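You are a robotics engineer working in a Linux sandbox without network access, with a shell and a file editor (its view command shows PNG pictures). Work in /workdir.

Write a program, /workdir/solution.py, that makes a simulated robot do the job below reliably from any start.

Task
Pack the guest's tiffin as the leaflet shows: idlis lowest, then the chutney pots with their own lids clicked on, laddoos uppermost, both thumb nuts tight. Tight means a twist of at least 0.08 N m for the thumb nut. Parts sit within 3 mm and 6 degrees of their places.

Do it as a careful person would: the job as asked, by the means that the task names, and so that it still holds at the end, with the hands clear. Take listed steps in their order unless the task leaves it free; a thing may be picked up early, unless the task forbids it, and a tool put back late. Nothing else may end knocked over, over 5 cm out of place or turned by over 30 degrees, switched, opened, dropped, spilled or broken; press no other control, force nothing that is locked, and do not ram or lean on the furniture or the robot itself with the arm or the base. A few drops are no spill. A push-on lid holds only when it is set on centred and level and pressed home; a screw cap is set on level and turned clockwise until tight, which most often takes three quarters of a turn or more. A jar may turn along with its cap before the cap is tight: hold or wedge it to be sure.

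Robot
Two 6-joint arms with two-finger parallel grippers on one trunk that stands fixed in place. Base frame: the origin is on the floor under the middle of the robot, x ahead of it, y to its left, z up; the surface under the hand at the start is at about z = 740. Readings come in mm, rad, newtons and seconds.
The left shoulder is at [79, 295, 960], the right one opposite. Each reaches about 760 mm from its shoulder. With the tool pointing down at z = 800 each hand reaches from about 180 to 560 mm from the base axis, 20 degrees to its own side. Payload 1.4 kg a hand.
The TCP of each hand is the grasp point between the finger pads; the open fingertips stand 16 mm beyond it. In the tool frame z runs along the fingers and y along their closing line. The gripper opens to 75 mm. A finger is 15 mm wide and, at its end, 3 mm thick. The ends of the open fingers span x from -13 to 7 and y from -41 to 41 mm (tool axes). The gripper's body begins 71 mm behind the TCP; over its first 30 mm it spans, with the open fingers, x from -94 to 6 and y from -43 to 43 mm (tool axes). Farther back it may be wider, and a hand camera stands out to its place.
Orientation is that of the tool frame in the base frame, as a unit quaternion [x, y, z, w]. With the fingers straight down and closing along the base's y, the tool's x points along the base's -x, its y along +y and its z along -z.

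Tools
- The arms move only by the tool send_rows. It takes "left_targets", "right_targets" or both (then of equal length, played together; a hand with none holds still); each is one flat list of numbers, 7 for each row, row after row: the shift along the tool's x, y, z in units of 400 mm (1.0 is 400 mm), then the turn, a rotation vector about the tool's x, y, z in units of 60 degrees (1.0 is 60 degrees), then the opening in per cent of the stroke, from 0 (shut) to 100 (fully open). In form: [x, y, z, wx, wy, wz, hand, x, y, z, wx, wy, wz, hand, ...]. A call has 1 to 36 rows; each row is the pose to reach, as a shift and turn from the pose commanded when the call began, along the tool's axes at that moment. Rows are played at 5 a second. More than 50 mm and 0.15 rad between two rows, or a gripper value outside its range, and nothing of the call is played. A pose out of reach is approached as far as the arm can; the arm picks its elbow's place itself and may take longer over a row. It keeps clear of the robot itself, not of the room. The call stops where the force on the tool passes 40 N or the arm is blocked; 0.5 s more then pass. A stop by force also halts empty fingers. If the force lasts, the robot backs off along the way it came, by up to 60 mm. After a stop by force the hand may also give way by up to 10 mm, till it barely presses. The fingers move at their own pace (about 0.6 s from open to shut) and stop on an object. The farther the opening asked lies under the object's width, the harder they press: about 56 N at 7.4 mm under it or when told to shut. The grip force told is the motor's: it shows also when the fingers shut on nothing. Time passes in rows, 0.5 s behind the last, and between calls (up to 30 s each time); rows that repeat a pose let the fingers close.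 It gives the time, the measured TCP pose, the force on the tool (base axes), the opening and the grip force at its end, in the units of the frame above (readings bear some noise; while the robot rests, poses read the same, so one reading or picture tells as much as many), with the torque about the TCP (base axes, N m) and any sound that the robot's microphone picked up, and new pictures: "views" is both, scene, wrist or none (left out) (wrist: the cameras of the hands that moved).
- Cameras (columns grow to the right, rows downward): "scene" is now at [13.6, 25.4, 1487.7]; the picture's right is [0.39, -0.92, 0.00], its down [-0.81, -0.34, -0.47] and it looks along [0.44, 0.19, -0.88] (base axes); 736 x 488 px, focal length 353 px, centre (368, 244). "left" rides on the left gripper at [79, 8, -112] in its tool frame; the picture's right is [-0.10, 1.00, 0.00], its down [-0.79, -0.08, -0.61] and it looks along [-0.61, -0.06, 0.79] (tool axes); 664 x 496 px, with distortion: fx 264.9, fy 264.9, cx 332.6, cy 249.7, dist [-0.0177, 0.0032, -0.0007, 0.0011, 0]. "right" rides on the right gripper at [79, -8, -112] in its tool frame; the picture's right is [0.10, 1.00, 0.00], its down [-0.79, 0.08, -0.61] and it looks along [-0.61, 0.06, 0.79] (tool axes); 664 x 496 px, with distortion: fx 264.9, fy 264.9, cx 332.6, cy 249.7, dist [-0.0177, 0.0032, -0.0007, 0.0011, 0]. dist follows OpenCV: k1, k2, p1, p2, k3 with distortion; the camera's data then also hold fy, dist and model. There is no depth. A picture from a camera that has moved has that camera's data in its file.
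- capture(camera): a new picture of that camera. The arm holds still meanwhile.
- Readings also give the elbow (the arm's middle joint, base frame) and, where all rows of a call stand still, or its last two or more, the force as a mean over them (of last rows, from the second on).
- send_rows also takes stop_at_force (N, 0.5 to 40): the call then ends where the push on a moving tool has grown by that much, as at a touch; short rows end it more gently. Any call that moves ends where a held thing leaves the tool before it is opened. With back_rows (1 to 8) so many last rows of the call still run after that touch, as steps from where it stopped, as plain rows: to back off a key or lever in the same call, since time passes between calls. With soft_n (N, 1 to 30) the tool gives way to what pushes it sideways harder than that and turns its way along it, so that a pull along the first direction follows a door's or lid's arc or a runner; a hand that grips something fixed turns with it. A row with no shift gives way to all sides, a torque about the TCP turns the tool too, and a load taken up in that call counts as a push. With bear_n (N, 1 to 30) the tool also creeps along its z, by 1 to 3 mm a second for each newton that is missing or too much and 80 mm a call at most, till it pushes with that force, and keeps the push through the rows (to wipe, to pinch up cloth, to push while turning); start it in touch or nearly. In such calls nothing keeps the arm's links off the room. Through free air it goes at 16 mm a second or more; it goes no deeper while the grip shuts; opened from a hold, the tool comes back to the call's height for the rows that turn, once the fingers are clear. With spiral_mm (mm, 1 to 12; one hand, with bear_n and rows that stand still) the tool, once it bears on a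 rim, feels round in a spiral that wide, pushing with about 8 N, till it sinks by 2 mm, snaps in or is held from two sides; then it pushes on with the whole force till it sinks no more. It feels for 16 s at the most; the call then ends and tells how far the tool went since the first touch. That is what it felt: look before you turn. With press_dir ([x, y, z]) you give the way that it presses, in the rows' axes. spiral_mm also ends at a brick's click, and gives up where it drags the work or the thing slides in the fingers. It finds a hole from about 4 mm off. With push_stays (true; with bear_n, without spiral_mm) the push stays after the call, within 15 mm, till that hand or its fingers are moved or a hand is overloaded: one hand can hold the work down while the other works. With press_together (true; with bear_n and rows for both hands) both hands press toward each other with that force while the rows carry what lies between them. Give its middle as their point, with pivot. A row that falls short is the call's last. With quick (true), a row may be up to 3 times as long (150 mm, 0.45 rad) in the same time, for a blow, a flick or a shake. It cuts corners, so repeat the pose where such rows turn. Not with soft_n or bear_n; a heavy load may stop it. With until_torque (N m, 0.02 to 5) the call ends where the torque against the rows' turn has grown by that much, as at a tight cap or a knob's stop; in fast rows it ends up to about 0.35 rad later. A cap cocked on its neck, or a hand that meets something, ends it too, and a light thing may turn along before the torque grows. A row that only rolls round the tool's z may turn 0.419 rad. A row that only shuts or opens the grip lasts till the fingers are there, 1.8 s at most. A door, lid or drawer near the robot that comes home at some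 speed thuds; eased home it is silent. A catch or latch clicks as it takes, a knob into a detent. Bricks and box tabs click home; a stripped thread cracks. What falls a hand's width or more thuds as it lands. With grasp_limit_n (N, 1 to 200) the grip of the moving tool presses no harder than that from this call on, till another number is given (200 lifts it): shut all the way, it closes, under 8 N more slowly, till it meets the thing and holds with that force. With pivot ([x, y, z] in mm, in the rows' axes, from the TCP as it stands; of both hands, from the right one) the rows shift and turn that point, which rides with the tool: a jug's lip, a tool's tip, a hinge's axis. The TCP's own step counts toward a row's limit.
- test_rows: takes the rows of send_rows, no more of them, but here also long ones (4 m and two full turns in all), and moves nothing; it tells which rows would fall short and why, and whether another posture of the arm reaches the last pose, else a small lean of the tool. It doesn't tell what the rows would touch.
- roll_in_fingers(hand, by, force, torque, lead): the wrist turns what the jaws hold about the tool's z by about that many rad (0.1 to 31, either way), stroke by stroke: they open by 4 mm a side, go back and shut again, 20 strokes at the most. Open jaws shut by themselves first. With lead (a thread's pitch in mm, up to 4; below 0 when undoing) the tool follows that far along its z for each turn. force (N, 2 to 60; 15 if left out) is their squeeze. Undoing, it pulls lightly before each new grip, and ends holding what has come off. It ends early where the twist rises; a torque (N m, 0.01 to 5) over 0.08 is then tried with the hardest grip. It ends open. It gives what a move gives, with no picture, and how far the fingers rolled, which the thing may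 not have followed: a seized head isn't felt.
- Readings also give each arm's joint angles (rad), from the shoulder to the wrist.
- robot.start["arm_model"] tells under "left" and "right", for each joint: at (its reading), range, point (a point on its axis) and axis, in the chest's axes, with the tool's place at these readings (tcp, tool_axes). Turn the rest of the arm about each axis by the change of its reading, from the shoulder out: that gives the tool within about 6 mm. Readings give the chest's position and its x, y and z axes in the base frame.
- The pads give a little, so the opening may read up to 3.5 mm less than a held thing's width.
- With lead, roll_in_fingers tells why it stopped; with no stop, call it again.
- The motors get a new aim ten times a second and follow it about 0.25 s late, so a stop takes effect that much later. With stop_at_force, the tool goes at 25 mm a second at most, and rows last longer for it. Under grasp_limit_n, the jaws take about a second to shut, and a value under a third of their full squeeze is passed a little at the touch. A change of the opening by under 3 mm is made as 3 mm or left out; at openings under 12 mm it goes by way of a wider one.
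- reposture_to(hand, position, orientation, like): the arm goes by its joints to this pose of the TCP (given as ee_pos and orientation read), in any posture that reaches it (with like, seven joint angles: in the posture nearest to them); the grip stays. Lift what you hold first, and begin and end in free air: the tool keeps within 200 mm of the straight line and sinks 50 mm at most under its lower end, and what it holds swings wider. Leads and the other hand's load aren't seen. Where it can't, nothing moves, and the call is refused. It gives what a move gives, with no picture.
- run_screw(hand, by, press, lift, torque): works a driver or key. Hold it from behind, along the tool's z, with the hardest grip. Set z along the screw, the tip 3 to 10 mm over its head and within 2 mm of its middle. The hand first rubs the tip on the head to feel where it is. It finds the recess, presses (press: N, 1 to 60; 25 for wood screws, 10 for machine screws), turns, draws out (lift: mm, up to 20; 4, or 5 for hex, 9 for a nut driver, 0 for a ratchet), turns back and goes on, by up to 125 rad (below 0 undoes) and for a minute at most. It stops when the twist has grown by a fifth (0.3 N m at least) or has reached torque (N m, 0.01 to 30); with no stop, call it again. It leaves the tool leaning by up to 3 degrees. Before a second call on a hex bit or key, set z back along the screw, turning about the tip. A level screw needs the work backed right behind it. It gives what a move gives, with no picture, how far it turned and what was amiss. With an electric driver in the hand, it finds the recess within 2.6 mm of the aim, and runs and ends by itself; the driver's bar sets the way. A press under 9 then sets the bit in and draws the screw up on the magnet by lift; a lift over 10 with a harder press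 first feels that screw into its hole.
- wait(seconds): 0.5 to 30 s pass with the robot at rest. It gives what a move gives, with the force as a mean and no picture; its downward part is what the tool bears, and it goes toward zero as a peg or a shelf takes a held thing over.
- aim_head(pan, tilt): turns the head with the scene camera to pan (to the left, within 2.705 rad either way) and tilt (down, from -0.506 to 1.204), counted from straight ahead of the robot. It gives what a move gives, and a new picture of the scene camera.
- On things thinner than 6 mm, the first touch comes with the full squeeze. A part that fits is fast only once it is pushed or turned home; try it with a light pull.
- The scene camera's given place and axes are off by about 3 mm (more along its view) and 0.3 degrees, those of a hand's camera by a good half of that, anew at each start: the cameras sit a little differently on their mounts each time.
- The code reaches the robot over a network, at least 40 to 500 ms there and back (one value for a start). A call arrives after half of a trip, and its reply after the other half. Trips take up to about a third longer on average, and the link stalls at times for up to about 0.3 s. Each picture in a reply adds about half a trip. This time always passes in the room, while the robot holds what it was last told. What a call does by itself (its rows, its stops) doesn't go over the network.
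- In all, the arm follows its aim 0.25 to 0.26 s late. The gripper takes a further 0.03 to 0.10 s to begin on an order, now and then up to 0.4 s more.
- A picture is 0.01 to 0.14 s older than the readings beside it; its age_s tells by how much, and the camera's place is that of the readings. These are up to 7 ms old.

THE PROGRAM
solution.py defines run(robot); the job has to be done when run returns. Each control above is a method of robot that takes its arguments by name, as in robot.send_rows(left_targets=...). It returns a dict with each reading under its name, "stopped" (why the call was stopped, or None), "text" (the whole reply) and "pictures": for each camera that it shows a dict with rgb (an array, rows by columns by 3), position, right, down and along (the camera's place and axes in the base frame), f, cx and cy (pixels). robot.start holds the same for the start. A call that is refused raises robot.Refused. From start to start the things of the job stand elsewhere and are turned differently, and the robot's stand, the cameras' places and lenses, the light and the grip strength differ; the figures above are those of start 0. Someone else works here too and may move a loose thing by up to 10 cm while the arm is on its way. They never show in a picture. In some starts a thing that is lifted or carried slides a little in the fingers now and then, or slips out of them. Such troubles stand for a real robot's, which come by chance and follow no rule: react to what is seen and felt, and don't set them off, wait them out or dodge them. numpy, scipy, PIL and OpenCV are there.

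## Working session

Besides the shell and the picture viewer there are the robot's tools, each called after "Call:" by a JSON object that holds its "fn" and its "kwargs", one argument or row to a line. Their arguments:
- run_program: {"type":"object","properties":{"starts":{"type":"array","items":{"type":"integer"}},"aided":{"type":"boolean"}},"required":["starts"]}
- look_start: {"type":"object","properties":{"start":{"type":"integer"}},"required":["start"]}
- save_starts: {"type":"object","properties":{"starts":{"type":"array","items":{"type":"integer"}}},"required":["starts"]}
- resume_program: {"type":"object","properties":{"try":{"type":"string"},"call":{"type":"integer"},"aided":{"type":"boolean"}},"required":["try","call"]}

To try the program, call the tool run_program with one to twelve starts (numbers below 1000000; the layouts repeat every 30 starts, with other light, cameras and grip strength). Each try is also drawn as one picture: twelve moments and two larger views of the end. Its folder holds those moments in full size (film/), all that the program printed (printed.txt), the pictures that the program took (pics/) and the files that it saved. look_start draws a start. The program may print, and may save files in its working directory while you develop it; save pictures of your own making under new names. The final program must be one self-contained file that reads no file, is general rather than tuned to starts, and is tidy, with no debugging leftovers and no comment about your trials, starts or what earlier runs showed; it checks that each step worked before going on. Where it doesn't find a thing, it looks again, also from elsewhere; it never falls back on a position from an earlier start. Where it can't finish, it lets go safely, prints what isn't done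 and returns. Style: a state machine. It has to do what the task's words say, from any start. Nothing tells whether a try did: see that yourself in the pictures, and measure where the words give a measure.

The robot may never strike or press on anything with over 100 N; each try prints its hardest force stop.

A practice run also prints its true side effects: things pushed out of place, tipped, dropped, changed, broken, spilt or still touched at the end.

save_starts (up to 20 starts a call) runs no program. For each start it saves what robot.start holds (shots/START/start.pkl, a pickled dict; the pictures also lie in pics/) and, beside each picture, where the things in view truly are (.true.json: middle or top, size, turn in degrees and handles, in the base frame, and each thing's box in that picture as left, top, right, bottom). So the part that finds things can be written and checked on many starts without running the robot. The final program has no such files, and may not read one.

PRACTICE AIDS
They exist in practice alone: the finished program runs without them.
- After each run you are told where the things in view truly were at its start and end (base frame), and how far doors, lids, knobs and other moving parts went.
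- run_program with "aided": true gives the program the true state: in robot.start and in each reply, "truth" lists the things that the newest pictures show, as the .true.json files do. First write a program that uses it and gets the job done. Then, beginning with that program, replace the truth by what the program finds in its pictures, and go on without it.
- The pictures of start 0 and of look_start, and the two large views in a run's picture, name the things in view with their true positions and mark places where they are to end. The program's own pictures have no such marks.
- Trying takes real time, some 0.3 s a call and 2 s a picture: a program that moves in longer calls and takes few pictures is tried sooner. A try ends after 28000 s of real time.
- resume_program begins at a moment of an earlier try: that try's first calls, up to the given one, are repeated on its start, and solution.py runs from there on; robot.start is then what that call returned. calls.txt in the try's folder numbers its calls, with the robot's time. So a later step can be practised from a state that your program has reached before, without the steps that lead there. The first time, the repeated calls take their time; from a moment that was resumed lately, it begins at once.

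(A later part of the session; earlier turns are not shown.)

```bash
cd /workdir && cat src/01_geometry.py src/03_shapes.py src/04_vision.py
```

```text
"""Packs a three-tier tiffin carrier in the order of its leaflet.

The program is a state machine (see Job).  Every picture refines one estimate of
where the parts are and of how far the soft arms lie from their readings; every
move is planned against that estimate, and every step is checked before the next.
Lengths are in mm and angles in rad, in the robot's base frame.
"""
import functools
import itertools
from dataclasses import dataclass, field

import cv2
import numpy as np
from scipy.spatial.transform import Rotation

# ------------------------------------------------------------------ geometry

DEG = np.pi / 180
UP = np.array([0.0, 0.0, 1.0])
TOOL_DOWN = np.diag([-1.0, 1.0, -1.0])
SIDES = ("left", "right")
TABLE_Z = 740.0


def skew(v):
    return np.array([[0, -v[2], v[1]], [v[2], 0, -v[0]], [-v[1], v[0], 0.0]])


def rot(v):
    return cv2.Rodrigues(np.asarray(v, float))[0]


def rotvec(R):
    return Rotation.from_matrix(R).as_rotvec()


def rot_z(angle):
    c, s = np.cos(angle), np.sin(angle)
    return np.array([[c, -s, 0], [s, c, 0], [0, 0, 1.0]])


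def pose(R, p):
    T = np.eye(4)
    T[:3, :3], T[:3, 3] = R, p
    return T


def inverse(T):
    return pose(T[:3, :3].T, -T[:3, :3].T @ T[:3, 3])


def carry(T, points):
    return np.asarray(points, float) @ T[:3, :3].T + T[:3, 3]


def shifted(T, shift):
    return pose(T[:3, :3], T[:3, 3] + shift)


def nudged(T, twist):
    """T turned about its own origin by twist[:3] and shifted by twist[3:], in the outer axes."""
    return pose(rot(twist[:3]) @ T[:3, :3], T[:3, 3] + twist[3:])


def twist_between(A, B):
    return np.r_[rotvec(B[:3, :3] @ A[:3, :3].T), B[:3, 3] - A[:3, 3]]


def blend(A, B, share):
    return nudged(A, share * twist_between(A, B))


def wrap(angle, period=2 * np.pi):
    return (angle + period / 2) % period - period / 2


def heading(angle):
    return np.array([np.cos(angle), np.sin(angle), 0.0])


def yaw_of(T):
    return np.arctan2(T[1, 0], T[0, 0])


def tilt_of(T):
    return np.arccos(np.clip(T[2, 2], -1, 1))


def norm(v):
    return np.linalg.norm(v, axis=-1)


def tool_axes(yaw, pitch=0.0):
    """Fingers down with the camera behind them, then pitched ahead about the closing line."""
    return rot_z(yaw) @ rot([0, -pitch, 0]) @ TOOL_DOWN


def lever(arm):
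    """Carries a twist over to a point at the end of a rigid arm."""
    A = np.eye(6)
    A[3:, :3] = -skew(arm)
    return A


def in_axes(T):
    """Turns a twist given in the axes of T into the outer axes."""
    return np.kron(np.eye(2), T[:3, :3])


class Chain:
    """Kinematics of one arm: a swivel, three parallel hinges and a wrist of two crossing axes."""

    MOVING = [0, 1, 3, 4, 5, 6]

    def __init__(self, start, side):
        model = start["arm_model"][side]
        chest = pose(np.array(start["chest axes"], float).T, start["chest position"])
        self.at = np.array(model["at"])[self.MOVING]
        self.limits = np.array(model["range"])[self.MOVING]
        self.points = carry(chest, np.array(model["point"])[self.MOVING])
        axes = np.array(model["axis"])[self.MOVING] @ chest[:3, :3].T
        self.axes = axes / norm(axes)[:, None]
        R = Rotation.from_matrix(np.array(model["tool_axes"]).T).as_matrix()
        self.tool = chest @ pose(R, model["tcp"])
        self.base = self.points[0]
        self.wrist = self.points[5] + self.axes[5] * (self.axes[5] @ (self.points[4] - self.points[5]))

    def frames(self, q):
        """The tool's pose, and a point on each joint's axis with its direction."""
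        R, p = np.eye(3), np.zeros(3)
        points, axes = np.empty((6, 3)), np.empty((6, 3))
        for j, turn in enumerate(q - self.at):
            points[j], axes[j] = R @ self.points[j] + p, R @ self.axes[j]
            R = R @ rot(self.axes[j] * turn)
            p = points[j] - R @ self.points[j]
        return pose(R, p) @ self.tool, points, axes

    def forward(self, q):
        return self.frames(q)[0]

    def angles(self, poses):
        """Swivel, shoulder, elbow, pitch, sweep and roll for tool poses, counted from arbitrary zeros."""
        moved = poses @ inverse(self.tool)
        R = moved[..., :3, :3]
        wrist = R @ self.wrist + moved[..., :3, 3] - self.base
        spindle, mark = R @ self.axes[5], R @ self.axes[4]
        swivel = np.arctan2(wrist[..., 1], wrist[..., 0])
        out = np.stack([np.cos(swivel), np.sin(swivel), 0 * swivel], axis=-1)
        across = np.cross(UP, out)
        sweep = np.cross(across, spindle)
        sweep /= norm(sweep)[..., None] + 1e-9

        def flat(v, along):
            return np.sum(v * along, axis=-1) + 1j * v[..., 2]

        rest = np.cross(self.axes[1], UP)
        shoulder, elbow, hinge, end, pointer = flat(np.array(
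            [*(self.points[1:4] - self.base), self.wrist - self.base, self.axes[4]]), rest)
        pitch = flat(sweep, out) / pointer
        span = flat(wrist, out) - pitch * (end - hinge) - shoulder
        upper, lower = abs(elbow - shoulder), abs(hinge - elbow)
        with np.errstate(invalid="ignore"):
            bend = np.arccos((abs(span) ** 2 - upper ** 2 - lower ** 2) / (2 * upper * lower))
        lift = np.angle(span) + np.arctan2(lower * np.sin(bend), upper + lower * np.cos(bend))
        roll = np.arctan2(np.sum(np.cross(sweep, mark) * spindle, axis=-1), np.sum(sweep * mark, axis=-1))
        return np.stack([swivel * self.axes[0, 2], -lift, bend, lift - bend - np.angle(pitch),
                         np.arccos(np.clip(np.sum(across * spindle, axis=-1), -1, 1)), roll], axis=-1)

    def solve(self, poses):
        """Joint angles for any array of tool poses; not a number where the arm is too short."""
        middle = self.limits.mean(axis=1)
        return middle + wrap(self.angles(poses) - self.angles(self.tool) + self.at - middle)

    def leeway(self, q):
        """How far joint angles stay from the ends of their ranges and from a stretched elbow."""
        room = np.minimum(q - self.limits[:, 0], self.limits[:, 1] - q).min(axis=-1)
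        bend = q[..., 2] - self.at[2] + self.angles(self.tool)[2]
        return np.nan_to_num(np.minimum(room, (bend - 0.25) / 2), nan=-1.0)


# ------------------------------------------------------------------ the parts
# A part's origin is the middle of its foot; its x axis runs through its holes.

ROD_X, ROD_RADIUS, ROD_TOP = 64.1, 3.0, 165.5
PLATE_RADIUS, PLATE_TOP = 54.7, 4.7
TIN_RADIUS, TIN_TOP, EAR_TOP = 52.3, 45.9, 37.5
EAR_RADIUS, HOLE_RADIUS = 9.4, 4.1
LID_TOP, KNOB_RADIUS, KNOB_TOP = 7.2, 11.0, 25.0
STRIP_TOP, GRIP_Z, GRIP_RADIUS = 4.0, 36.0, 7.0
TRAY_Z = TABLE_Z + 4.0


def arc(x, z, radius, start=0.0, stop=2 * np.pi, spacing=2.0, inward=False):
    """Points, outward normals and tangents (three columns each) of a level arc about (x, 0, z)."""
    count = max(3, int(abs(stop - start) * radius / spacing))
    angles = start + (stop - start) * (np.arange(count) + 0.5) / count
    out = np.c_[np.cos(angles), np.sin(angles), np.zeros(count)]
    return np.c_[out * radius + [x, 0, z], -out if inward else out, np.cross(UP, out)]


def edges(corners, spacing, facing=UP):
    """The same for straight edges that have the part on their left when seen from `facing`."""
    rows = []
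    for a, b in itertools.pairwise(np.array(corners, float)):
        count, along = max(2, int(norm(b - a) / spacing)), (b - a) / norm(b - a)
        points = a + np.outer((np.arange(count) + 0.5) / count, b - a)
        rows.append(np.c_[points, np.tile(np.r_[np.cross(along, facing), along], (count, 1))])
    return np.vstack(rows)


def both_ends(*pieces):
    half = np.vstack(pieces)
    return np.vstack([half, half * np.tile([-1, -1, 1], 3)])


def eared_disc(z, ear_z):
    return both_ends(arc(0, z, TIN_RADIUS, 13 * DEG, 167 * DEG, 4.0),
                     arc(ROD_X, ear_z, EAR_RADIUS, -110 * DEG, 110 * DEG),
                     arc(ROD_X, ear_z, HOLE_RADIUS, inward=True))


def turned(profile):
    """Points all over a solid of revolution, from (radius, height) pairs."""
    return np.vstack([arc(0, z, radius, spacing=radius / 8)[:, :3] for radius, z in profile])


def drum(radius, low, high, x=0.0, bore=-1e3, rounding=0.0):
    """An upright solid, hollow from `bore` in, of which the parts' bulk is made up."""
    return x, bore, radius, low, high, rounding


def drum_pair(radius, low, high, x=ROD_X):
    return [drum(radius, low, high, x), drum(radius, low, high, -x)]


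@dataclass(eq=False)
class Kind:
    name: str
    colour: str
    count: int = 1
    face: float = 0.0             # height at which its outline is looked for
    drums: list = None
    outline: np.ndarray = None    # flat parts: the top face's edge
    skin: np.ndarray = None       # round parts: points of the surface
    floor: float = TABLE_Z        # where its foot lies at first

    @property
    def radius(self):
        return max(abs(x) + radius for x, _, radius, *_ in self.drums)

    @property
    def height(self):
        return max(high for *_, high, _ in self.drums)

    def bulk(self):
        """Points all over the part."""
        return np.vstack([arc(x, z, radius, spacing=min(8.0, radius))[:, :3] for x, _, radius, low, high, _ in self.drums
                          for z in np.linspace(low, high, 2 + int((high - low) / 12))])


FRAME = Kind("frame", "steel", 1, PLATE_TOP,
             [drum(PLATE_RADIUS, 0, PLATE_TOP), *drum_pair(13, 0, PLATE_TOP), *drum_pair(ROD_RADIUS, 0, ROD_TOP)],
             outline=both_ends(arc(0, PLATE_TOP, PLATE_RADIUS, 15 * DEG, 165 * DEG, 4.0),
                               edges([(x, y, PLATE_TOP) for x, y in ((57, -11.3), (74.6, -11.3), (74.6, 11.3), (57, 11.3))], 2.5)))
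TIN = Kind("tin", "steel", 3, TIN_TOP,
           [drum(TIN_RADIUS, 0, TIN_TOP, bore=TIN_RADIUS - 3), *drum_pair(EAR_RADIUS, EAR_TOP - 3, EAR_TOP)],
           outline=eared_disc(TIN_TOP, EAR_TOP))
LID = Kind("lid", "steel", 1, LID_TOP,
           [drum(TIN_RADIUS, 0, LID_TOP), drum(KNOB_RADIUS, 0, KNOB_TOP), *drum_pair(EAR_RADIUS, 0, LID_TOP)],
           outline=eared_disc(LID_TOP, LID_TOP))
HANDLE = Kind("handle", "steel", 1, STRIP_TOP,
              [*(drum(GRIP_RADIUS, 0, GRIP_Z + GRIP_RADIUS, x) for x in range(-30, 31, 10)),
               *(drum(12, 0, STRIP_TOP, x) for x in range(-65, 66, 13))],
              outline=both_ends(edges([(x, y, STRIP_TOP) for x, y in ((-75, -11), (75, -11), (75, 11))], 3.0),
                                arc(ROD_X, STRIP_TOP, 3.8, inward=True)))
IDLI = Kind("idli", "white", 3, 10.0, [drum(20, 0, 20, rounding=9)], floor=TRAY_Z,
            skin=turned([(5 + 15 * np.cos(a), 10 + 10 * np.sin(a)) for a in np.arange(-60, 76, 15) * DEG]))
LADDOO = Kind("laddoo", "orange", 4, 17.0, [drum(16.5, 0, 31, rounding=12)], floor=TRAY_Z,
              skin=turned([(15.8 * np.cos(a), 15.2 + 16 * np.sin(a)) for a in np.arange(-4, 76, 13) * DEG]))
NUT = Kind("thumb nut", "brass", 2, 7.0, [drum(12, 0, 12)], skin=turned([(11.3, 1.4), (11.5, 11.5)]))
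POTS = [Kind(colour + " pot", colour, 1, 15.0, [drum(18, 0, 28)], skin=turned([(17.2, 1.4), (18.0, 28)]))
        for colour in ("green", "red")]
CAPS = [Kind(colour + " pot lid", colour, 1, 6.0, [drum(20, 0, 10)], skin=turned([(20.0, 0), (20.0, 10)]))
        for colour in ("green", "red")]
KINDS = [FRAME, TIN, LID, HANDLE, IDLI, LADDOO, NUT, *POTS, *CAPS]

# ------------------------------------------------------------------ the hand (tool axes)

STROKE, FINGER_X, FINGER_END = 75.0, 6.3, 15.6
GRIPPER_MIDDLE = np.array([-35.0, 0.0, -100.0])
# Sections through a finger: z, x of its back edge, thickness.
FINGER = np.array([[FINGER_END, -4.7, 2.6], [0, -19, 5.5], [-11, -29, 7.6], [-20, -37.5, 11],
                   [-36, -54, 17], [-47, -90, 22], [-62, -92, 22]])
# Boxes of the gripper's body, its motor, the wrist, the camera and its stalk: low and high corner.
HAND_BOXES = np.array([[[-94, -43, -101], [6, 43, -62]], [[-74, -30, -160], [-14, 30, -101]],
                       [[-84, -40, -280], [2, 40, -160]], [[62, -23, -130], [98, 23, -94]],
                       [[-14, -14, -124], [62, 14, -108]]], float)
# The outline that the wrist camera sees of a fully open finger.
FINGER_OUTLINE = edges([(-37.5, 38.7, -20.7), (-28.6, 38.1, -10.6), (-19.1, 37.5, 0.1), (-12.1, 37.3, 7.3),
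                        (-4.7, 37.3, 15.5), (5.6, 37.3, 15.5), (6.3, 39.8, 15.6), (6.1, 41.3, 8.3),
                        (6.1, 42.8, -0.1), (6.2, 44.8, -11.2), (6.4, 48.3, -20.5)], 2.5, np.array([0.6, -0.25, -0.76]))
FINGERS = Kind("fingers", "dark", outline=np.vstack([FINGER_OUTLINE, FINGER_OUTLINE * np.tile([1, -1, 1], 3)]))


def finger_section(z, width):
    """Corners of the cut at z through the finger on the +y side."""
    back, thickness = (np.interp(-z, -FINGER[:, 0], column) for column in FINGER.T[1:])
    return np.array([[back, width / 2, z], [FINGER_X, width / 2, z],
                     [FINGER_X, width / 2 + thickness, z], [back, width / 2 + thickness, z]])


def along_loop(corners, spacing):
    return edges([*corners, corners[0]], spacing)[:, :3]


@functools.cache
def hand_points(width):
    """Points all over the hand, closest together at the fingertips."""
    cuts = [finger_section(z, width) for z in (FINGER_END, 11, 6, 0, -6, -12, -19, -26, -33, -40, -47, -55)]
    finger = np.vstack([*cuts, *(along_loop(cut, 8.0) for cut in cuts)])
    points = [finger, finger * [1, -1, 1]]
    for (low, high), spacing in zip(HAND_BOXES, (9, 12, 25, 9, 10)):
        grid = np.stack(np.meshgrid(*(np.linspace(a, b, int((b - a) / spacing) + 2) for a, b in zip(low, high))), -1)
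        points.append(grid[np.any((grid == low) | (grid == high), axis=-1)])
    return np.vstack(points)




# ------------------------------------------------------------------ pictures

# Weights of red, green and blue that make a colour stand out; the table gives zero or less.
CONTRASTS = {"steel": (-1, 0, 1), "white": (0.45, 0, 0), "orange": (0.4, 0, -0.4), "brass": (0.5, 0, -0.5),
             "red": (0.6, -0.6, 0), "green": (-0.35, 0.7, -0.35), "dark": (-0.1, -0.1, -0.1)}


def sample(image, uv):
    """Bilinear values of an image at points of any array shape."""
    flat = np.asarray(uv, np.float32).reshape(-1, 2)
    padded = np.resize(flat, (-(-len(flat) // 512), 512, 2))
    values = cv2.remap(image, padded, None, cv2.INTER_LINEAR, borderMode=cv2.BORDER_REPLICATE)
    return values.reshape(-1, *image.shape[2:])[:len(flat)].reshape(uv.shape[:-1] + image.shape[2:])


def step_up(values, low, high):
    return np.clip((values - low) / (high - low), 0, 1)


class Picture:
    """One picture with its lens, its colours relative to the table's, and what the hand hides."""

    def __init__(self, data, white=None):
        self.rgb = np.asarray(data["rgb"], np.float32)
        self.focal = np.array([data["f"], data.get("fy", data["f"])], float)
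        self.middle = np.array([data["cx"], data["cy"]], float)
        self.lens = np.array(data.get("dist", np.zeros(5)), float)
        axes = Rotation.from_matrix(np.c_[data["right"], data["down"], data["along"]])
        self.given = pose(axes.as_matrix(), data["position"])
        self.size = np.array(self.rgb.shape[1::-1])
        self.hidden = np.zeros(self.rgb.shape[:2], np.uint8)
        self.white = self.table_colour() if white is None else white
        self.colours = cv2.GaussianBlur(self.rgb, (0, 0), 0.7) / self.white.astype(np.float32)
        self.light = self.colours.mean(axis=2)
        self.contrasts = {}

    def project(self, points):
        """Pixels of points given in the camera's axes."""
        depth = np.maximum(points[..., 2], 0.3 * norm(points))
        x, y = points[..., 0] / depth, points[..., 1] / depth
        k1, k2, p1, p2, k3 = self.lens
        r2 = x * x + y * y
        gain = 1 + r2 * (k1 + r2 * (k2 + r2 * k3))
        bent = np.stack([x * gain + 2 * p1 * x * y + p2 * (r2 + 2 * x * x),
                         y * gain + 2 * p2 * x * y + p1 * (r2 + 2 * y * y)], axis=-1)
        return bent * self.focal + self.middle

    def shows(self, uv):
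        inside = np.all((uv > 3) & (uv < self.size - 4), axis=-1)
        return inside & (sample(self.hidden, uv) == 0)

    def hide(self, points, margin=4):
        """Marks the convex body around these points (camera axes) as hiding what is behind it."""
        hull = cv2.convexHull(np.round(self.project(points)).astype(np.int32))
        cv2.fillConvexPoly(self.hidden, hull, 255)
        cv2.polylines(self.hidden, [hull], True, 255, 2 * margin + 1)

    def hide_hand(self, tool, width):
        """Marks what the hand hides, given the tool's pose in the camera's axes."""
        for upper, lower in itertools.pairwise(FINGER[:, 0]):
            for side in (1, -1):
                slab = np.vstack([finger_section(upper, width), finger_section(lower, width)])
                self.hide(carry(tool, slab * [1, side, 1]), 2)
        self.hide(carry(tool, list(itertools.product(*HAND_BOXES[0].T))))

    def table_colour(self):
        """The commonest hue where the table must be."""
        x, y = np.meshgrid(np.arange(300, 700, 8.0), np.arange(-450, 550, 8.0))
        uv = self.project(carry(inverse(self.given), np.c_[x.ravel(), y.ravel(), np.full(x.size, TABLE_Z)]))
        seen = sample(cv2.GaussianBlur(self.rgb, (0, 0), 1.5), uv[self.shows(uv)])
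        seen = seen[(seen.mean(axis=1) > 45) & (seen.max(axis=1) < 250)]
        hues = seen / seen.mean(axis=1, keepdims=True)
        hue = np.array([1.02, 1.03, 0.95])
        for reach in (0.12, 0.08, 0.05, 0.04, 0.04):
            near = norm(hues - hue) < reach
            if near.sum() > 20:
                hue = np.median(hues[near], axis=0)
        return hue

    def contrast(self, colour):
        if colour not in self.contrasts:
            self.contrasts[colour] = self.colours @ np.array(CONTRASTS[colour], np.float32)
        return self.contrasts[colour]


def likeness(colours, colour):
    """How far colours (relative to the table's) belong to a class, from 0 to 1."""
    r, g, b = np.moveaxis(colours, -1, 0)
    light = (r + g + b) / 3 + 3
    blue, green = (b - r) / light, (g - (r + b) / 2) / light
    if colour == "steel":
        return step_up(blue, 0.07, 0.19) * step_up(green, 0.25, 0.12)
    if colour == "white":
        return step_up(blue, -0.1, 0.0) * step_up(blue, 0.26, 0.19) * step_up(green, 0.2, 0.08) * step_up(light, 45, 70)
    if colour in ("orange", "brass"):
        return step_up(blue, -0.2, -0.5) * step_up(green, -0.12, -0.02) * step_up(green, 0.6, 0.4)
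    if colour == "red":
        return step_up(blue, -0.15, -0.4) * step_up(green, -0.08, -0.18)
    if colour == "green":
        return step_up(green, 0.12, 0.3) * step_up(blue, -0.5, -0.3)
    return step_up(np.hypot(blue, green), 0.14, 0.07) * step_up(light, 15, 30)


def contour(picture, kind, placed):
    """Points of a part's contour (part axes), their pixels and the outward normals there."""
    if kind.outline is not None:
        points, normals, along = np.hsplit(kind.outline, 3)
        uv, ahead, out = (picture.project(carry(placed, p)) for p in (points, points + 0.2 * along,
                                                                      points + 0.2 * normals))
        across = (ahead - uv)[:, ::-1] * [1, -1]
        across *= (np.sign(np.sum(across * (out - uv), axis=1)) / (norm(across) + 1e-9))[:, None]
        return points, uv, across
    uv = picture.project(carry(placed, kind.skin))
    corners = cv2.convexHull(uv.astype(np.float32), returnPoints=False)[:, 0]
    corners = np.r_[corners, corners[0]]
    length = np.r_[0, np.cumsum(norm(np.diff(uv[corners], axis=0)))]
    stations = np.linspace(0, length[-1], 48, endpoint=False)
    points = np.stack([np.interp(stations, length, column) for column in kind.skin[corners].T], axis=1)
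    uv = picture.project(carry(placed, points))
    across = (np.roll(uv, -1, axis=0) - np.roll(uv, 1, axis=0))[:, ::-1] * [1, -1]
    across *= (np.sign(np.sum(across * (uv - uv.mean(axis=0)), axis=1)) / (norm(across) + 1e-9))[:, None]
    return points, uv, across


def find_edges(picture, colour, uv, normals, reach):
    """For each contour point, the offset along its normal at which the colour ends, and if it is clear."""
    offsets = np.arange(-reach - 1, reach + 1.1, 0.5)
    line = uv[:, None] + offsets[:, None] * normals[:, None]
    aside = normals[:, None, ::-1] * [1, -1]
    profile = sum(sample(picture.contrast(colour), line + k * aside) for k in (-1, 0, 1)) / 3
    drop = profile[:, :-2] - profile[:, 2:]
    offsets = offsets[1:-1]
    peaks = (drop[:, 1:-1] >= drop[:, :-2]) & (drop[:, 1:-1] >= drop[:, 2:])
    best = 1 + np.argmax(peaks * drop[:, 1:-1] * np.exp(-0.5 * (offsets[1:-1] / reach) ** 2), axis=1)
    rows = np.arange(len(uv))
    before, top, after = drop[rows, best - 1], drop[rows, best], drop[rows, best + 1]
    found = offsets[best] + 0.25 * np.clip((after - before) / (2 * top - before - after + 1e-6), -1, 1)
    return found, peaks[rows, best - 1] & (top > 0.6 + 0.02 * sample(picture.light, uv))


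@dataclass
class Sighting:
    """A part's pose in a camera's axes.  For a twist t away from it the misfit is root @ t - pull."""
    kind: Kind
    placed: np.ndarray
    root: np.ndarray
    pull: np.ndarray
    seen: float         # share of the contour that was in view
    support: float      # share of that which the picture bears out
    fill: float         # how well the colour inside suits
    scatter: float      # px


def best_shift(picture, colour, uv, normals, reach):
    """The shift in pixels that lays a contour best on the edges of its colour."""
    span = np.arange(-reach, reach + 0.1, 1.0 if reach <= 12 else 2.0)
    shifts = np.stack(np.meshgrid(span, span), axis=-1).reshape(-1, 2)
    moved = uv + shifts[:, None]
    image = picture.contrast(colour)
    drop = (sample(image, moved - 1.5 * normals) - sample(image, moved + 1.5 * normals)) / (sample(picture.light, moved) + 20)
    score = (np.clip(drop, -0.12, 0.12) * picture.shows(moved)).mean(axis=1)
    return shifts[np.argmax(score * (1 - 0.15 * (norm(shifts) / reach) ** 2))]


def fit(picture, kind, guess, slack, reach=8, visible=None):
    """Fits a part's contour to a picture, starting from its pose `guess` in the camera's axes.

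    slack is the covariance of that guess as a twist; visible tells which points nothing hides.
    """
    def view(placed):
        points, uv, normals = contour(picture, kind, placed)
        shown = picture.shows(uv) & picture.shows(uv + 3 * normals)
        if visible is not None:
            shown &= visible(carry(placed, points))
        return points[shown], uv[shown], normals[shown], shown.mean()

    if guess[2, 3] < 40:
        return None
    placed, firmness = guess, np.linalg.inv(slack)
    points, uv, normals, seen = view(placed)
    if len(points) < 12:
        return None
    if reach:
        shift = best_shift(picture, kind.colour, uv, normals, reach)
        depth = carry(placed, points)[:, 2].mean()
        guess = placed = shifted(placed, np.r_[shift / picture.focal * depth, 0])
    for window, tolerance in ((5, 4.0), (4, 3.0), (3, 2.0), (2, 1.4), (2, 1.2)):
        points, uv, normals, seen = view(placed)
        if len(points) < 12:
            return None
        offsets, clear = find_edges(picture, kind.colour, uv, normals, window)
        at = carry(placed, points)
        slopes = np.stack([np.sum((picture.project(at + 0.1 * e) - uv) * normals, axis=1) / 0.1
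                           for e in np.eye(3)], axis=1)
        J = np.c_[np.cross(at - placed[:3, 3], slopes), slopes, np.ones(len(at))]
        prior = np.pad(firmness, (0, 1))
        prior[6, 6] = 1 / 0.3 ** 2
        back = np.r_[twist_between(placed, guess), 0]
        step = np.zeros(7)
        for limit in (2 * tolerance, 1.4 * tolerance, tolerance):
            weights = clear * np.clip(1 - ((offsets - J @ step) / limit) ** 2, 0, 1) ** 2 / 0.5 ** 2
            step = np.linalg.solve(J.T @ (J * weights[:, None]) + prior, J.T @ (weights * offsets) + prior @ back)
        placed = nudged(placed, step[:6])
    misfit = offsets - J @ step
    good = clear & (np.abs(misfit) < 0.9)
    if good.sum() < 10:
        return None
    # Errors that all points share (blur, a slightly wrong model) bound what a contour can tell.
    shared = np.c_[0.3 * J[:, 6], 0.15 * normals, 0.5 * DEG * J[:, :3], 0.15 * J[:, 3:6]]
    root_weights = np.sqrt(weights)[:, None]
    A, B = np.c_[J[:, :6], offsets - J[:, :6] @ step[:6]] * root_weights, shared * root_weights
    normal = A.T @ A - A.T @ B @ np.linalg.solve(B.T @ B + np.eye(B.shape[1]), B.T @ A)
    values, vectors = np.linalg.eigh(normal[:6, :6])
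    keep = values > 1e-3
    root = (vectors[:, keep] * np.sqrt(values[keep])).T
    pull = vectors[:, keep].T @ normal[:6, 6] / np.sqrt(values[keep])
    fill = likeness(sample(picture.colours, uv - 2 * normals), kind.colour).mean()
    return Sighting(kind, placed, root, pull, seen, good.mean(), fill, np.sqrt(np.mean(misfit[good] ** 2)))
```

```bash
cd /workdir && cat src/05_belief.py src/06_world.py src/07_planning.py src/08_arm.py
```

```text
# ------------------------------------------------------------------ estimation

class Belief:
    """A Kalman filter's joint covariance.  The estimates themselves live in their owners."""

    def __init__(self):
        self.P = np.zeros((0, 0))
        self.owners = []

    def enrol(self, owner, sigmas):
        start = len(self.P)
        owner.slot = slice(start, start + len(sigmas))
        self.P = np.pad(self.P, (0, len(sigmas)))
        self.owners.append(owner)
        self.loosen(owner, sigmas)

    def loosen(self, owner, sigmas):
        self.P[owner.slot, owner.slot] += np.diag(np.square(sigmas))

    def fade(self, owner, kept, sigmas):
        """Keeps only a share of what is known about an error that wanders."""
        self.P[owner.slot] *= kept
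        self.P[:, owner.slot] *= kept
        self.loosen(owner, np.sqrt(1 - kept ** 2) * np.asarray(sigmas))

    def redefine(self, owner, slopes):
        """Makes an owner's error the given linear function of all errors."""
        self.P[owner.slot] = slopes @ self.P
        self.P[:, owner.slot] = self.P @ slopes.T

    def surprises(self, measures):
        """For each measure (slopes, misfit), how badly it agrees with the belief and all the others."""
        H, misfit = np.vstack([m[0] for m in measures]), np.concatenate([m[1] for m in measures])
        weight = np.linalg.inv(H @ self.P @ H.T + np.eye(len(H)))
        pull, ends = weight @ misfit, np.cumsum([0] + [len(m[1]) for m in measures])
        return [pull[a:b] @ np.linalg.solve(weight[a:b, a:b], pull[a:b]) for a, b in zip(ends, ends[1:])]

    def update(self, measure):
        """Takes in a measurement of unit noise; measure() gives its slopes and misfit as things stand."""
        taken = np.zeros(len(self.P))
        for _ in range(3):
            H, misfit = measure()
            gain = np.linalg.solve(H @ self.P @ H.T + np.eye(len(H)), H @ self.P).T
            step = gain @ (misfit + H @ taken) - taken
            for owner in self.owners:
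                owner.correct(step[owner.slot])
            taken += step
            if np.abs(step).max() < 0.5:
                break
        self.P -= gain @ H @ self.P
        self.P = (self.P + self.P.T) / 2


def spread(tilt, yaw, side, height):
    """Standard deviations of a twist, from degrees and mm."""
    return np.array([tilt * DEG, tilt * DEG, yaw * DEG, side, side, height])


class Body:
    """A rigid body whose pose on its parent (or in the room) is uncertain."""

    def __init__(self, belief, parent, local, sigmas):
        self.belief, self.parent, self.local = belief, parent, local
        belief.enrol(self, sigmas)

    def correct(self, step):
        self.local = nudged(self.local, step)

    def pose(self):
        return self.local if self.parent is None else self.parent.pose() @ self.local

    def slopes(self):
        """How this body's twist in the room depends on all errors."""
        if self.parent is None:
            J, axes = np.zeros((6, len(self.belief.P))), np.eye(6)
        else:
            above = self.parent.pose()
            J, axes = lever(above[:3, :3] @ self.local[:3, 3]) @ self.parent.slopes(), in_axes(above)
        J[:, self.slot] += axes
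        return J

    def seen_from(self, other):
        """This body's pose in the axes of another, and the slopes of that."""
        mine = self.pose()
        if other is None:
            return mine, self.slopes()
        theirs = other.pose()
        J = self.slopes() - lever(mine[:3, 3] - theirs[:3, 3]) @ other.slopes()
        return inverse(theirs) @ mine, in_axes(theirs).T @ J

    def doubt(self, other=None):
        """Standard deviations of this body's twist in the axes of another."""
        J = self.seen_from(other)[1]
        return np.sqrt(np.sum(J @ self.belief.P * J, axis=1))

    def pass_to(self, parent, sigmas):
        """Rides on another parent from now on; the change may have shifted it."""
        self.local, J = self.seen_from(parent)
        self.parent = parent
        self.belief.redefine(self, J)
        self.belief.loosen(self, sigmas)

    def reset(self, parent, local, sigmas):
        self.parent, self.local = parent, local
        self.belief.fade(self, 0.0, sigmas)


class Linkage:
    """Tells where an arm's tool truly is: its joints are off their zeros, sag and have play."""

    PLAY = 0.12 * DEG
    SIGMAS = np.array([1.4, 1.4, 1.4, 1.4, 1.4, 2.5, 0.4, 0.4, 0.4, 0.3, 0.3, 0.3, 0.05]) * DEG

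    def __init__(self, belief, chain):
        self.belief, self.chain = belief, chain
        self.errors = np.r_[np.zeros(12), self.PLAY]
        self.q, self.reading, self.flank, self.memo = chain.at, chain.tool, 0.0, None
        belief.enrol(self, self.SIGMAS)

    def correct(self, step):
        self.errors, self.memo = self.errors + step, None

    def read(self, q, reading):
        swing = self.chain.angles(reading)[0] - self.chain.angles(self.reading)[0]
        self.flank = np.clip(self.flank - swing / self.PLAY, -1, 1)
        self.q, self.reading, self.memo = q, reading, None

    def bent(self, q, reading):
        """The true pose for a reading, and how its twist depends on the errors."""
        nominal, points, axes = self.chain.frames(q)
        loads = np.sum(np.cross(carry(nominal, GRIPPER_MIDDLE) - points, -UP) * axes, axis=1) / 300
        share = np.c_[np.eye(6), np.zeros((6, 2)), np.diag(loads)[:, 1:5], np.eye(6)[0] * self.flank]
        true, points, axes = self.chain.frames(q + share @ self.errors)
        lean = rot([*self.errors[6:8], 0])
        true = pose(lean, self.chain.base - lean @ self.chain.base) @ true @ inverse(nominal) @ reading
        J = np.c_[axes, np.cross(axes, true[:3, 3] - points)].T @ share
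        J[:, 6:8] = lever(true[:3, 3] - self.chain.base)[:, :2]
        return true, J

    def reading_for(self, true):
        """What the arm must read for its tool to be truly at this pose."""
        reading = true
        for _ in range(3):
            q = self.chain.solve(reading)
            if np.isnan(q).any():
                break
            reading = reading @ inverse(self.bent(q, reading)[0]) @ true
        return reading

    def pose(self):
        self.memo = self.memo or self.bent(self.q, self.reading)
        return self.memo[0]

    def slopes(self):
        self.pose()
        J = np.zeros((6, len(self.belief.P)))
        J[:, self.slot] = self.memo[1]
        return J


# ------------------------------------------------------------------ the table and what is on it

LYING = spread(0.1, 10, 15, 0.2)
WANDER = spread(0.14, 0.14, 0.6, 0.6)
TRUSTED, AT_ODDS = 0.55, 30.0


class Thing(Body):
    def __init__(self, belief, kind, placed):
        super().__init__(belief, None, placed, LYING)
        self.kind = kind
        self.evidence = 0.0
        self.packed = False

    @property
    def held(self):
        return self.parent is not None and not isinstance(self.parent, Thing)

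    def hides(self, eye, points):
        """Which of these points (base frame) this thing covers for an eye."""
        back = inverse(self.pose())
        points, rays = carry(back, points), carry(back, eye) - carry(back, points)
        rays /= norm(rays)[:, None]
        hidden = np.zeros(len(points), bool)
        for x, _, radius, low, high, _ in self.kind.drums:
            start, flat = points[:, :2] - [x, 0], rays[:, :2]
            a, b = np.sum(flat * flat, axis=1) + 1e-9, np.sum(start * flat, axis=1)
            room = b * b - a * (np.sum(start * start, axis=1) - (radius + 0.7) ** 2)
            near, far = ((-b + sign * np.sqrt(np.maximum(room, 0))) / a for sign in (-1, 1))
            to_foot = (low - points[:, 2]) / (rays[:, 2] + 1e-9)
            through_wall = (far > 4) & (np.abs(points[:, 2] + far * rays[:, 2] - (low + high) / 2) < (high - low) / 2)
            hidden |= (room > 0) & (through_wall | ((to_foot > np.maximum(near, 4)) & (to_foot < far)))
        return hidden


class Room:
    """The fixed things around the free part of the table."""

    def gaps(self, points):
        x, y, z = points.T
        return np.minimum.reduce([np.maximum(x - 150, z - 925), x - 90, 720 - y, 760 - x])


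class World:
    """All that is known of the things, and the means to learn more from a picture."""

    def __init__(self):
        self.belief = Belief()
        self.things = []
        self.room = Room()

    def of_kind(self, kind):
        return [thing for thing in self.things if thing.kind is kind]

    def measure(self, camera, body, sighting):
        placed, J = body.seen_from(camera)
        return sighting.root @ J, sighting.pull - sighting.root @ twist_between(sighting.placed, placed)

    def take_in(self, camera, pairs):
        """Updates the belief with pairs of a body and its sighting."""
        def measure():
            slopes, misfits = zip(*(self.measure(camera, *pair) for pair in pairs))
            return np.vstack(slopes), np.concatenate(misfits)
        if pairs:
            self.belief.update(measure)

    def in_plain_view(self, camera, thing):
        """A test for points of a thing (camera axes): that no other thing covers them."""
        lens = camera.pose()
        way = thing.pose()[:3, 3] - lens[:3, 3]
        between = [other for other in self.things if other is not thing
                   and norm(np.cross(other.pose()[:3, 3] - lens[:3, 3], way)) / norm(way)
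                   < other.kind.radius + thing.kind.radius + other.kind.height + thing.kind.height]

        def visible(points):
            points = carry(lens, points)
            return ~np.any([np.zeros(len(points), bool)] + [other.hides(lens[:3, 3], points) for other in between], axis=0)
        return visible

    def track(self, picture, camera, thing, leeway=spread(0.3, 0.5, 1.0, 1.0)):
        """Looks for a thing where it is believed to be."""
        placed, J = thing.seen_from(camera)
        if placed[2, 3] < 40:
            return None
        axes = in_axes(inverse(camera.pose()))
        slack = 2 * J @ self.belief.P @ J.T + axes @ np.diag(leeway ** 2) @ axes.T
        reach = np.clip(3 * picture.focal[0] * np.sqrt(slack[3, 3] + slack[4, 4]) / placed[2, 3], 4, 16)
        return fit(picture, thing.kind, placed, slack, int(reach), self.in_plain_view(camera, thing))

    def follow(self, picture, camera):
        """Refines all things that a picture shows; gives the sightings that agree with each other."""
        found = {thing: self.track(picture, camera, thing) for thing in self.things}
        found = {thing: s for thing, s in found.items() if s and s.support > TRUSTED and s.seen > 0.3}
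        while found:
            surprises = self.belief.surprises([self.measure(camera, *pair) for pair in found.items()])
            if max(surprises) < AT_ODDS:
                break
            del found[list(found)[np.argmax(surprises)]]
        self.take_in(camera, list(found.items()))
        return found


class Hand:
    """The estimate of where one gripper and its camera truly are."""

    def __init__(self, world, start, side):
        self.world, self.side = world, side
        self.chain = Chain(start, side)
        self.linkage = Linkage(world.belief, self.chain)
        self.tool = Body(world.belief, self.linkage, np.eye(4), WANDER)
        mount = inverse(self.chain.tool) @ Picture(start["pictures"][side], np.ones(3)).given
        self.camera = Body(world.belief, self.tool, mount, spread(0.2, 0.2, 1.6, 1.6))
        self.width, self.white = STROKE, None

    def read(self, reply):
        reading = pose(Rotation.from_quat(reply[self.side + "_orientation"]).as_matrix(), reply[self.side + "_ee_pos"])
        moved = twist_between(self.linkage.reading, reading)
        way = norm(moved[3:]) + 200 * norm(moved[:3])
        self.width = reply[self.side + "_width"]
        if way > 0.6:
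            self.linkage.read(np.array(reply[self.side + "_joint angles"])[Chain.MOVING], reading)
            kept = 0.93 * np.exp(-way / 200)
            self.tool.local = blend(np.eye(4), self.tool.local, kept)
            self.world.belief.fade(self.tool, kept, WANDER)

    def picture(self, reply):
        picture = Picture(reply["pictures"][self.side], self.white)
        picture.hide_hand(inverse(self.camera.local), self.width)
        return picture

    def find_fingers(self, picture):
        """Learns how the camera sits from the outline of the fully open fingers."""
        sighting = fit(picture, FINGERS, inverse(self.camera.local), np.diag(spread(0.2, 0.2, 2, 2) ** 2), 10)
        if sighting and sighting.support > 0.7:
            self.world.take_in(self.camera, [(self.tool, sighting)])


class Head:
    def __init__(self, world):
        self.world = world
        self.neck = Body(world.belief, None, np.eye(4), np.zeros(6))
        self.camera = Body(world.belief, self.neck, np.eye(4), spread(0.3, 0.3, 2.5, 4.0))

    def picture(self, reply):
        picture = Picture(reply["pictures"]["scene"])
        self.neck.reset(None, picture.given, spread(0.05, 0.05, 0.5, 0.5))
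        return picture


# ------------------------------------------------------------------ planning

LEEWAY = 0.05           # rad that joints keep from their limits
PITCHES = np.array([0, 8, 16, 24, 32, 39, 45]) * DEG
HOVER = 45.0            # way of the fingers from the last look to the grasp


@dataclass
class Grip:
    """How a kind of part is taken."""
    height: float       # of the pinch above the part's foot
    depth: float        # of the fingertips below the pinch
    width: float        # of the part between the fingers
    gap: float          # how much wider the fingers come
    force: float
    give: float = 0.0   # how far it may be set down out of level and still settle


GRIPS = {FRAME: Grip(ROD_TOP - 16, 12, 6, 24, 50), TIN: Grip(TIN_TOP - 10, 12, 3, 20, 50),
         LID: Grip(KNOB_TOP - 8, 7, 2 * KNOB_RADIUS, 18, 50), HANDLE: Grip(GRIP_Z, 9, 2 * GRIP_RADIUS, 18, 50),
         IDLI: Grip(10.5, 4.5, 40, 12, 4, 17 * DEG), LADDOO: Grip(16, 4.5, 32, 12, 4, 9 * DEG),
         NUT: Grip(8, 5, 23, 14, 25), **{pot: Grip(21, 6, 36, 14, 14) for pot in POTS},
         **{cap: Grip(6.5, 4.5, 40, 14, 14) for cap in CAPS}}


def pinch_point(pitch, depth):
    """The point between the fingers that lies so far above their lowest corner."""
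    middle = FINGER_X - 7.0 + 2.5 * pitch
    return np.array([middle, 0, FINGER_END - (depth - (FINGER_X - middle) * np.sin(pitch)) / np.cos(pitch)])


def grasps(kind):
    """Tool poses in a part's axes, by family; those of a family differ only by the part's symmetry."""
    grip = GRIPS[kind]
    if kind is TIN:
        holds = [((TIN_RADIUS - 2) * heading(a), a + side * 90 * DEG)
                 for a in np.arange(60, 121, 10) * DEG for side in (1, -1)]
    elif kind is FRAME:
        holds = [(ROD_X * heading(0), yaw) for yaw in np.arange(0, 360, 20) * DEG]
    else:
        holds = [(np.zeros(3), yaw) for yaw in (np.arange(0, 180, 15) * DEG if kind is LID else [0.0])]
    families = []
    for (point, yaw), pitch in itertools.product(holds, PITCHES):
        R = tool_axes(yaw, pitch)
        families.append(symmetries(kind) @ pose(R, point + grip.height * UP - R @ pinch_point(pitch, grip.depth)))
    return np.array(families)


def symmetries(kind):
    return np.array([pose(rot_z(a), np.zeros(3)) for a in np.arange(0, 360, 180 if kind.skin is None else 10) * DEG])


def pitch_of(tool):
    return np.arccos(np.clip(-tool[..., 2, 2], -1, 1))


def backed_off(tool, way):
    return shifted(tool, -way * tool[:3, 2])


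class Clutter:
    """All that a hand has to stay clear of."""

    FAR = 25.0

    def __init__(self, world, without=()):
        self.room = world.room
        drums = []
        for thing in world.things:
            if thing not in without and not thing.held:
                for x, bore, radius, low, high, rounding in thing.kind.drums:
                    foot = carry(thing.pose(), [x, 0, 0])
                    drums.append([*foot[:2], bore, radius, foot[2] + low, foot[2] + high, rounding])
        self.drums = np.array(drums).reshape(-1, 7)

    def add(self, kind, placed):
        for x, bore, radius, low, high, rounding in kind.drums:
            foot = carry(placed, [x, 0, 0])
            self.drums = np.vstack([self.drums, [*foot[:2], bore, radius, foot[2] + low, foot[2] + high, rounding]])

    def gap(self, points, table=TABLE_Z):
        """The least distance from these points to anything."""
        least = min(self.FAR, points[:, 2].min() - table, self.room.gaps(points).min())
        points = points[points[:, 2] < self.drums[:, 5].max(initial=0) + self.FAR]
        if not len(points):
            return least
        low, high = points.min(axis=0) - self.FAR, points.max(axis=0) + self.FAR
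        reach = self.drums[:, 3:4]
        near = np.all((self.drums[:, :2] + reach > low[:2]) & (self.drums[:, :2] - reach < high[:2]), axis=1)
        for x, y, bore, radius, foot, top, rounding in self.drums[near & (self.drums[:, 5] > low[2])]:
            px, py, pz = points[points[:, 2] < top + least].T
            if len(px):
                r = np.hypot(px - x, py - y)
                side = np.maximum(r - radius, bore - r) + rounding
                up = np.maximum(pz - top, foot - pz) + rounding
                outside = np.hypot(np.maximum(side, 0), np.maximum(up, 0))
                least = min(least, (outside + np.minimum(np.maximum(side, up), 0)).min() - rounding)
        return least

    def gap_along(self, poses, points, table=TABLE_Z, enough=-np.inf):
        least = self.FAR
        for T in poses:
            least = min(least, self.gap(carry(T, points), table))
            if least < enough:
                break
        return least


def straight(start, end, spacing):
    twist = twist_between(start, end)
    count = int(max(norm(twist[3:]), 100 * norm(twist[:3])) / spacing) + 1
    return np.array([nudged(start, twist * k / count) for k in range(count + 1)])


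def strain(hand, poses):
    """The cost of working near the arm's limits at these poses; endless beyond them."""
    leeway = hand.chain.leeway(hand.chain.solve(poses) - hand.linkage.errors[:6]).min(axis=0)
    return np.where(leeway > LEEWAY, 3 * np.clip(1 - leeway / 0.25, 0, 1) ** 2, np.inf)


def crowding(gap):
    """The cost of passing something at this distance."""
    return np.inf if gap < -1.5 else 12 * np.exp(-gap / 2.5)


def cheapest(costs, extra):
    """The least of costs[i] + extra(i) with its index; extra is dear to work out and never negative."""
    best = (np.inf, None)
    for i in np.argsort(costs):
        if costs[i] >= best[0] - 0.2:
            break
        best = min(best, (costs[i] + extra(i), i), key=lambda pair: pair[0])
    return best


def best_pick(hand, clutter, kind, tools):
    """Of these tool poses, the best to come in to and to lift a part from: cost and index."""
    hovers = tools.copy()
    hovers[:, :3, 3] += 10 * UP - HOVER * tools[:, :3, 2]
    points = hand_points(GRIPS[kind].width + GRIPS[kind].gap)
    return cheapest(strain(hand, np.array([tools, hovers])), lambda i: crowding(
        clutter.gap_along(straight(tools[i], hovers[i], 12), points, TABLE_Z - 8, -1.5)))


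def best_place(hand, clutter, kind, tools, rise, extra=0.0):
    """Of these tool poses, the best to come straight down to from `rise` above: cost and index."""
    tops = tools.copy()
    tops[:, 2, 3] += rise
    points = hand_points(GRIPS[kind].width + 5)
    return cheapest(strain(hand, np.array([tools, tops])) + extra, lambda i: crowding(
        clutter.gap_along(straight(tools[i], tops[i], 10), points, TABLE_Z - 8, -1.5)))


def rise_over(clutter, place):
    """How far over its place a part must be to be clear of all around it."""
    near = norm(clutter.drums[:, :2] - place[:2, 3]) - clutter.drums[:, 3] < 100
    return max(clutter.drums[near, 5].max(initial=TABLE_Z) + 14 - place[2, 3], 30.0)


def leanings(kind):
    """Turns about the closing line by which a part may be set down out of level."""
    give = GRIPS[kind].give
    return np.unique(np.clip(np.array([0, 8.5, 17, -8.5, -17]) * DEG, -give, give))


def leaned(tools, lean, pinch):
    """Tool poses turned about the closing line through a point (tool axes)."""
    R = rot([0, -lean, 0])
    return tools @ pose(R, pinch - R @ pinch)


def plan_place(hand, clutter, kind, place, in_hand):
    """Cost and the part's pose for setting it down at `place` as it sits in the hand."""
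    level = place @ symmetries(kind) @ inverse(in_hand)
    pinch = carry(in_hand, GRIPS[kind].height * UP)
    tools = np.concatenate([leaned(level, lean, pinch) for lean in leanings(kind)])
    extra = np.repeat(np.abs(leanings(kind)) / (5 * DEG), len(level))
    cost, index = best_place(hand, clutter, kind, tools, rise_over(clutter, place), extra)
    return cost, None if index is None else tools[index] @ in_hand


def plan_transfer(hand, world, thing, place):
    """Cost and grasp (tool pose in the thing's axes) for bringing a thing to a place."""
    kind, before, after = thing.kind, Clutter(world), Clutter(world, without=[thing])
    families, chosen = grasps(kind), {}

    def both_ends_cost(i):
        cost, index = best_pick(hand, before, kind, thing.pose() @ families[i])
        if index is None:
            return np.inf
        chosen[i] = families[i][index]
        return cost + plan_place(hand, after, kind, place, inverse(chosen[i]))[0]

    cost, best = cheapest(pitch_of(families[:, 0]) / (20 * DEG), both_ends_cost)
    return cost, chosen.get(best) if np.isfinite(cost) else None


def lifted(hand, T, height):
    """T raised to a height, and drawn toward the shoulder as far as the arm's reach demands."""
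    inward = np.r_[hand.chain.base[:2] - T[:2, 3], 0]
    poses = np.array([shifted(T, max(height - T[2, 3], 0) * UP + share * inward) for share in np.arange(0, 0.6, 0.02)])
    reached = np.isfinite(strain(hand, poses[None]))
    return poses[np.argmax(reached)] if reached.any() else None


def swing(hand, start, end, spacing=12.0):
    """The tool's way between two poses when all joints turn evenly."""
    first, last = hand.chain.solve(np.array([start, end]))
    count = int(max(norm(end[:3, 3] - start[:3, 3]), 150 * np.abs(last - first).max()) / spacing) + 1
    return np.array([start] + [hand.chain.forward(first + (last - first) * k / count) for k in range(1, count)] + [end])


def plan_route(hand, clutter, start, goal, points):
    """Legs from start to goal, as low as they are clear; None if there is no way."""
    ends = min(clutter.gap(carry(T, points)) for T in (start, goal))
    best, best_gap = None, min(ends, 3.0) - 2.0
    for height in (0, 830, 870, 910, 950, 985, 1020, 1060):
        stops = [start, lifted(hand, start, height), lifted(hand, goal, height), goal]
        if any(stop is None for stop in stops) or np.isnan(hand.chain.solve(np.array(stops))).any():
            continue
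        legs = [straight(*stops[:2], 12.0), swing(hand, *stops[1:3]), straight(*stops[2:], 12.0)]
        gap = min(clutter.gap_along(legs[1], points, enough=best_gap) - 8,
                  *(clutter.gap_along(leg[1:-1], points) + max(0, 10 - ends) for leg in legs[::2]))
        if gap > best_gap:
            best, best_gap = legs, gap
        if gap >= 9:
            break
    return best


# ------------------------------------------------------------------ moving

class Setback(Exception):
    """A step did not go as planned."""


class Arm(Hand):
    """Moves one hand to true poses, and keeps the estimate up to date while it does."""

    MOST_ROWS = 36

    def __init__(self, robot, world, side):
        super().__init__(world, robot.start, side)
        self.robot, self.reply = robot, robot.start
        self.command = self.chain.tool
        self.opening = STROKE
        self.load = None
        self.parked = False

    def pose(self):
        return self.tool.pose()

    def take(self, reply):
        self.reply = reply
        self.read(reply)
        if reply["stopped"] or "out of reach" in reply["text"]:
            self.command = self.linkage.reading
        return reply

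    def play(self, commands, openings=None, **options):
        """Sends commanded poses as rows, up to the first stop."""
        self.parked = False
        openings = [self.opening] * len(commands) if openings is None else openings
        for first in range(0, len(commands), self.MOST_ROWS):
            rows, origin = [], inverse(self.command)
            for command, opening in list(zip(commands, openings))[first:first + self.MOST_ROWS]:
                step = origin @ command
                rows += [*step[:3, 3] / 400, *rotvec(step[:3, :3]) / (60 * DEG), 100 * opening / STROKE]
                self.command, self.opening = command, opening
            reply = self.take(self.robot.send_rows(**{self.side + "_targets": [float(v) for v in rows]}, **options))
            if reply["stopped"]:
                break
        return self.reply

    def reading_for(self, true):
        return self.linkage.reading_for(true @ inverse(self.tool.local))

    def travel(self, legs, stride=28.0, lead=0.0, **options):
        """Follows legs of true poses, easing in and out of each; `lead` keeps that share of the present lag."""
        ahead = twist_between(self.linkage.reading, self.command)
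        commands = []
        for leg in legs:
            steps = np.array([twist_between(a, b) for a, b in itertools.pairwise(leg)])
            way = np.r_[0, np.cumsum(np.maximum(norm(steps[:, 3:]), 300 * norm(steps[:, :3])))]
            if way[-1] < 0.5:
                continue
            count = int(way[-1] / stride + 2.5)
            speeds = np.minimum(np.minimum(np.arange(count), np.arange(count)[::-1]) + 1, 3)
            for station in np.interp(np.cumsum(speeds) / speeds.sum() * way[-1], way, np.arange(len(leg))):
                index = min(int(station), len(leg) - 2)
                true = nudged(leg[index], steps[index] * (station - index))
                commands.append(nudged(self.reading_for(true), lead * ahead))
        return self.play(commands + commands[-1:], **options) if commands else self.reply

    def slide(self, goal, stride=6.0, **options):
        """Goes straight and slowly to a pose nearby."""
        return self.travel([straight(self.pose(), goal, 10.0)], stride, lead=0.7, **options)

    def miss(self, goal, marks):
        """How far points on the tool lie from where they would at the goal, sideways counting most."""
        return norm((carry(self.pose(), marks) - carry(goal, marks)) * [1, 1, 0.5]).max()

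    def settle(self, goal, marks, tolerance=0.5, tries=5):
        """Works off the lag of the soft joints."""
        for _ in range(tries):
            if self.miss(goal, marks) < tolerance:
                break
            twist = 0.7 * twist_between(self.pose(), goal)
            twist *= min(1.0, 6.0 / max(norm(twist[3:]), 100 * norm(twist[:3])))
            self.play([nudged(self.command, twist * share) for share in (0.5, 1.0, 1.0)])
        return self.miss(goal, marks)

    def points(self):
        """Points all over the hand and what it holds."""
        points = hand_points(round(max(self.width, self.opening)))
        return points if self.load is None else np.vstack([points, carry(self.load.local, self.load.kind.bulk)])

    def go(self, goal):
        """Goes to a pose by a way that is clear of everything."""
        legs = plan_route(self, Clutter(self.world), self.pose(), goal, self.points())
        if legs is None:
            raise Setback("no clear way for the %s hand" % self.side)
        if self.travel(legs)["stopped"]:
            raise Setback("the %s hand was stopped: %s" % (self.side, self.reply["stopped"]))

    def set_fingers(self, opening, force=200, rows=2):
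        return self.play([self.command] * rows, [float(np.clip(opening, 0, STROKE))] * rows, grasp_limit_n=force)

    def look(self):
        return self.picture(self.play([self.command], views="wrist"))

    def park(self):
        """Goes high up, out of the other arm's way and the head's view."""
        if not self.parked:
            self.go(pose(tool_axes(0, 80 * DEG), self.chain.base * [1, 1, 0] + [330, 0, 1270]))
            self.parked = True
```

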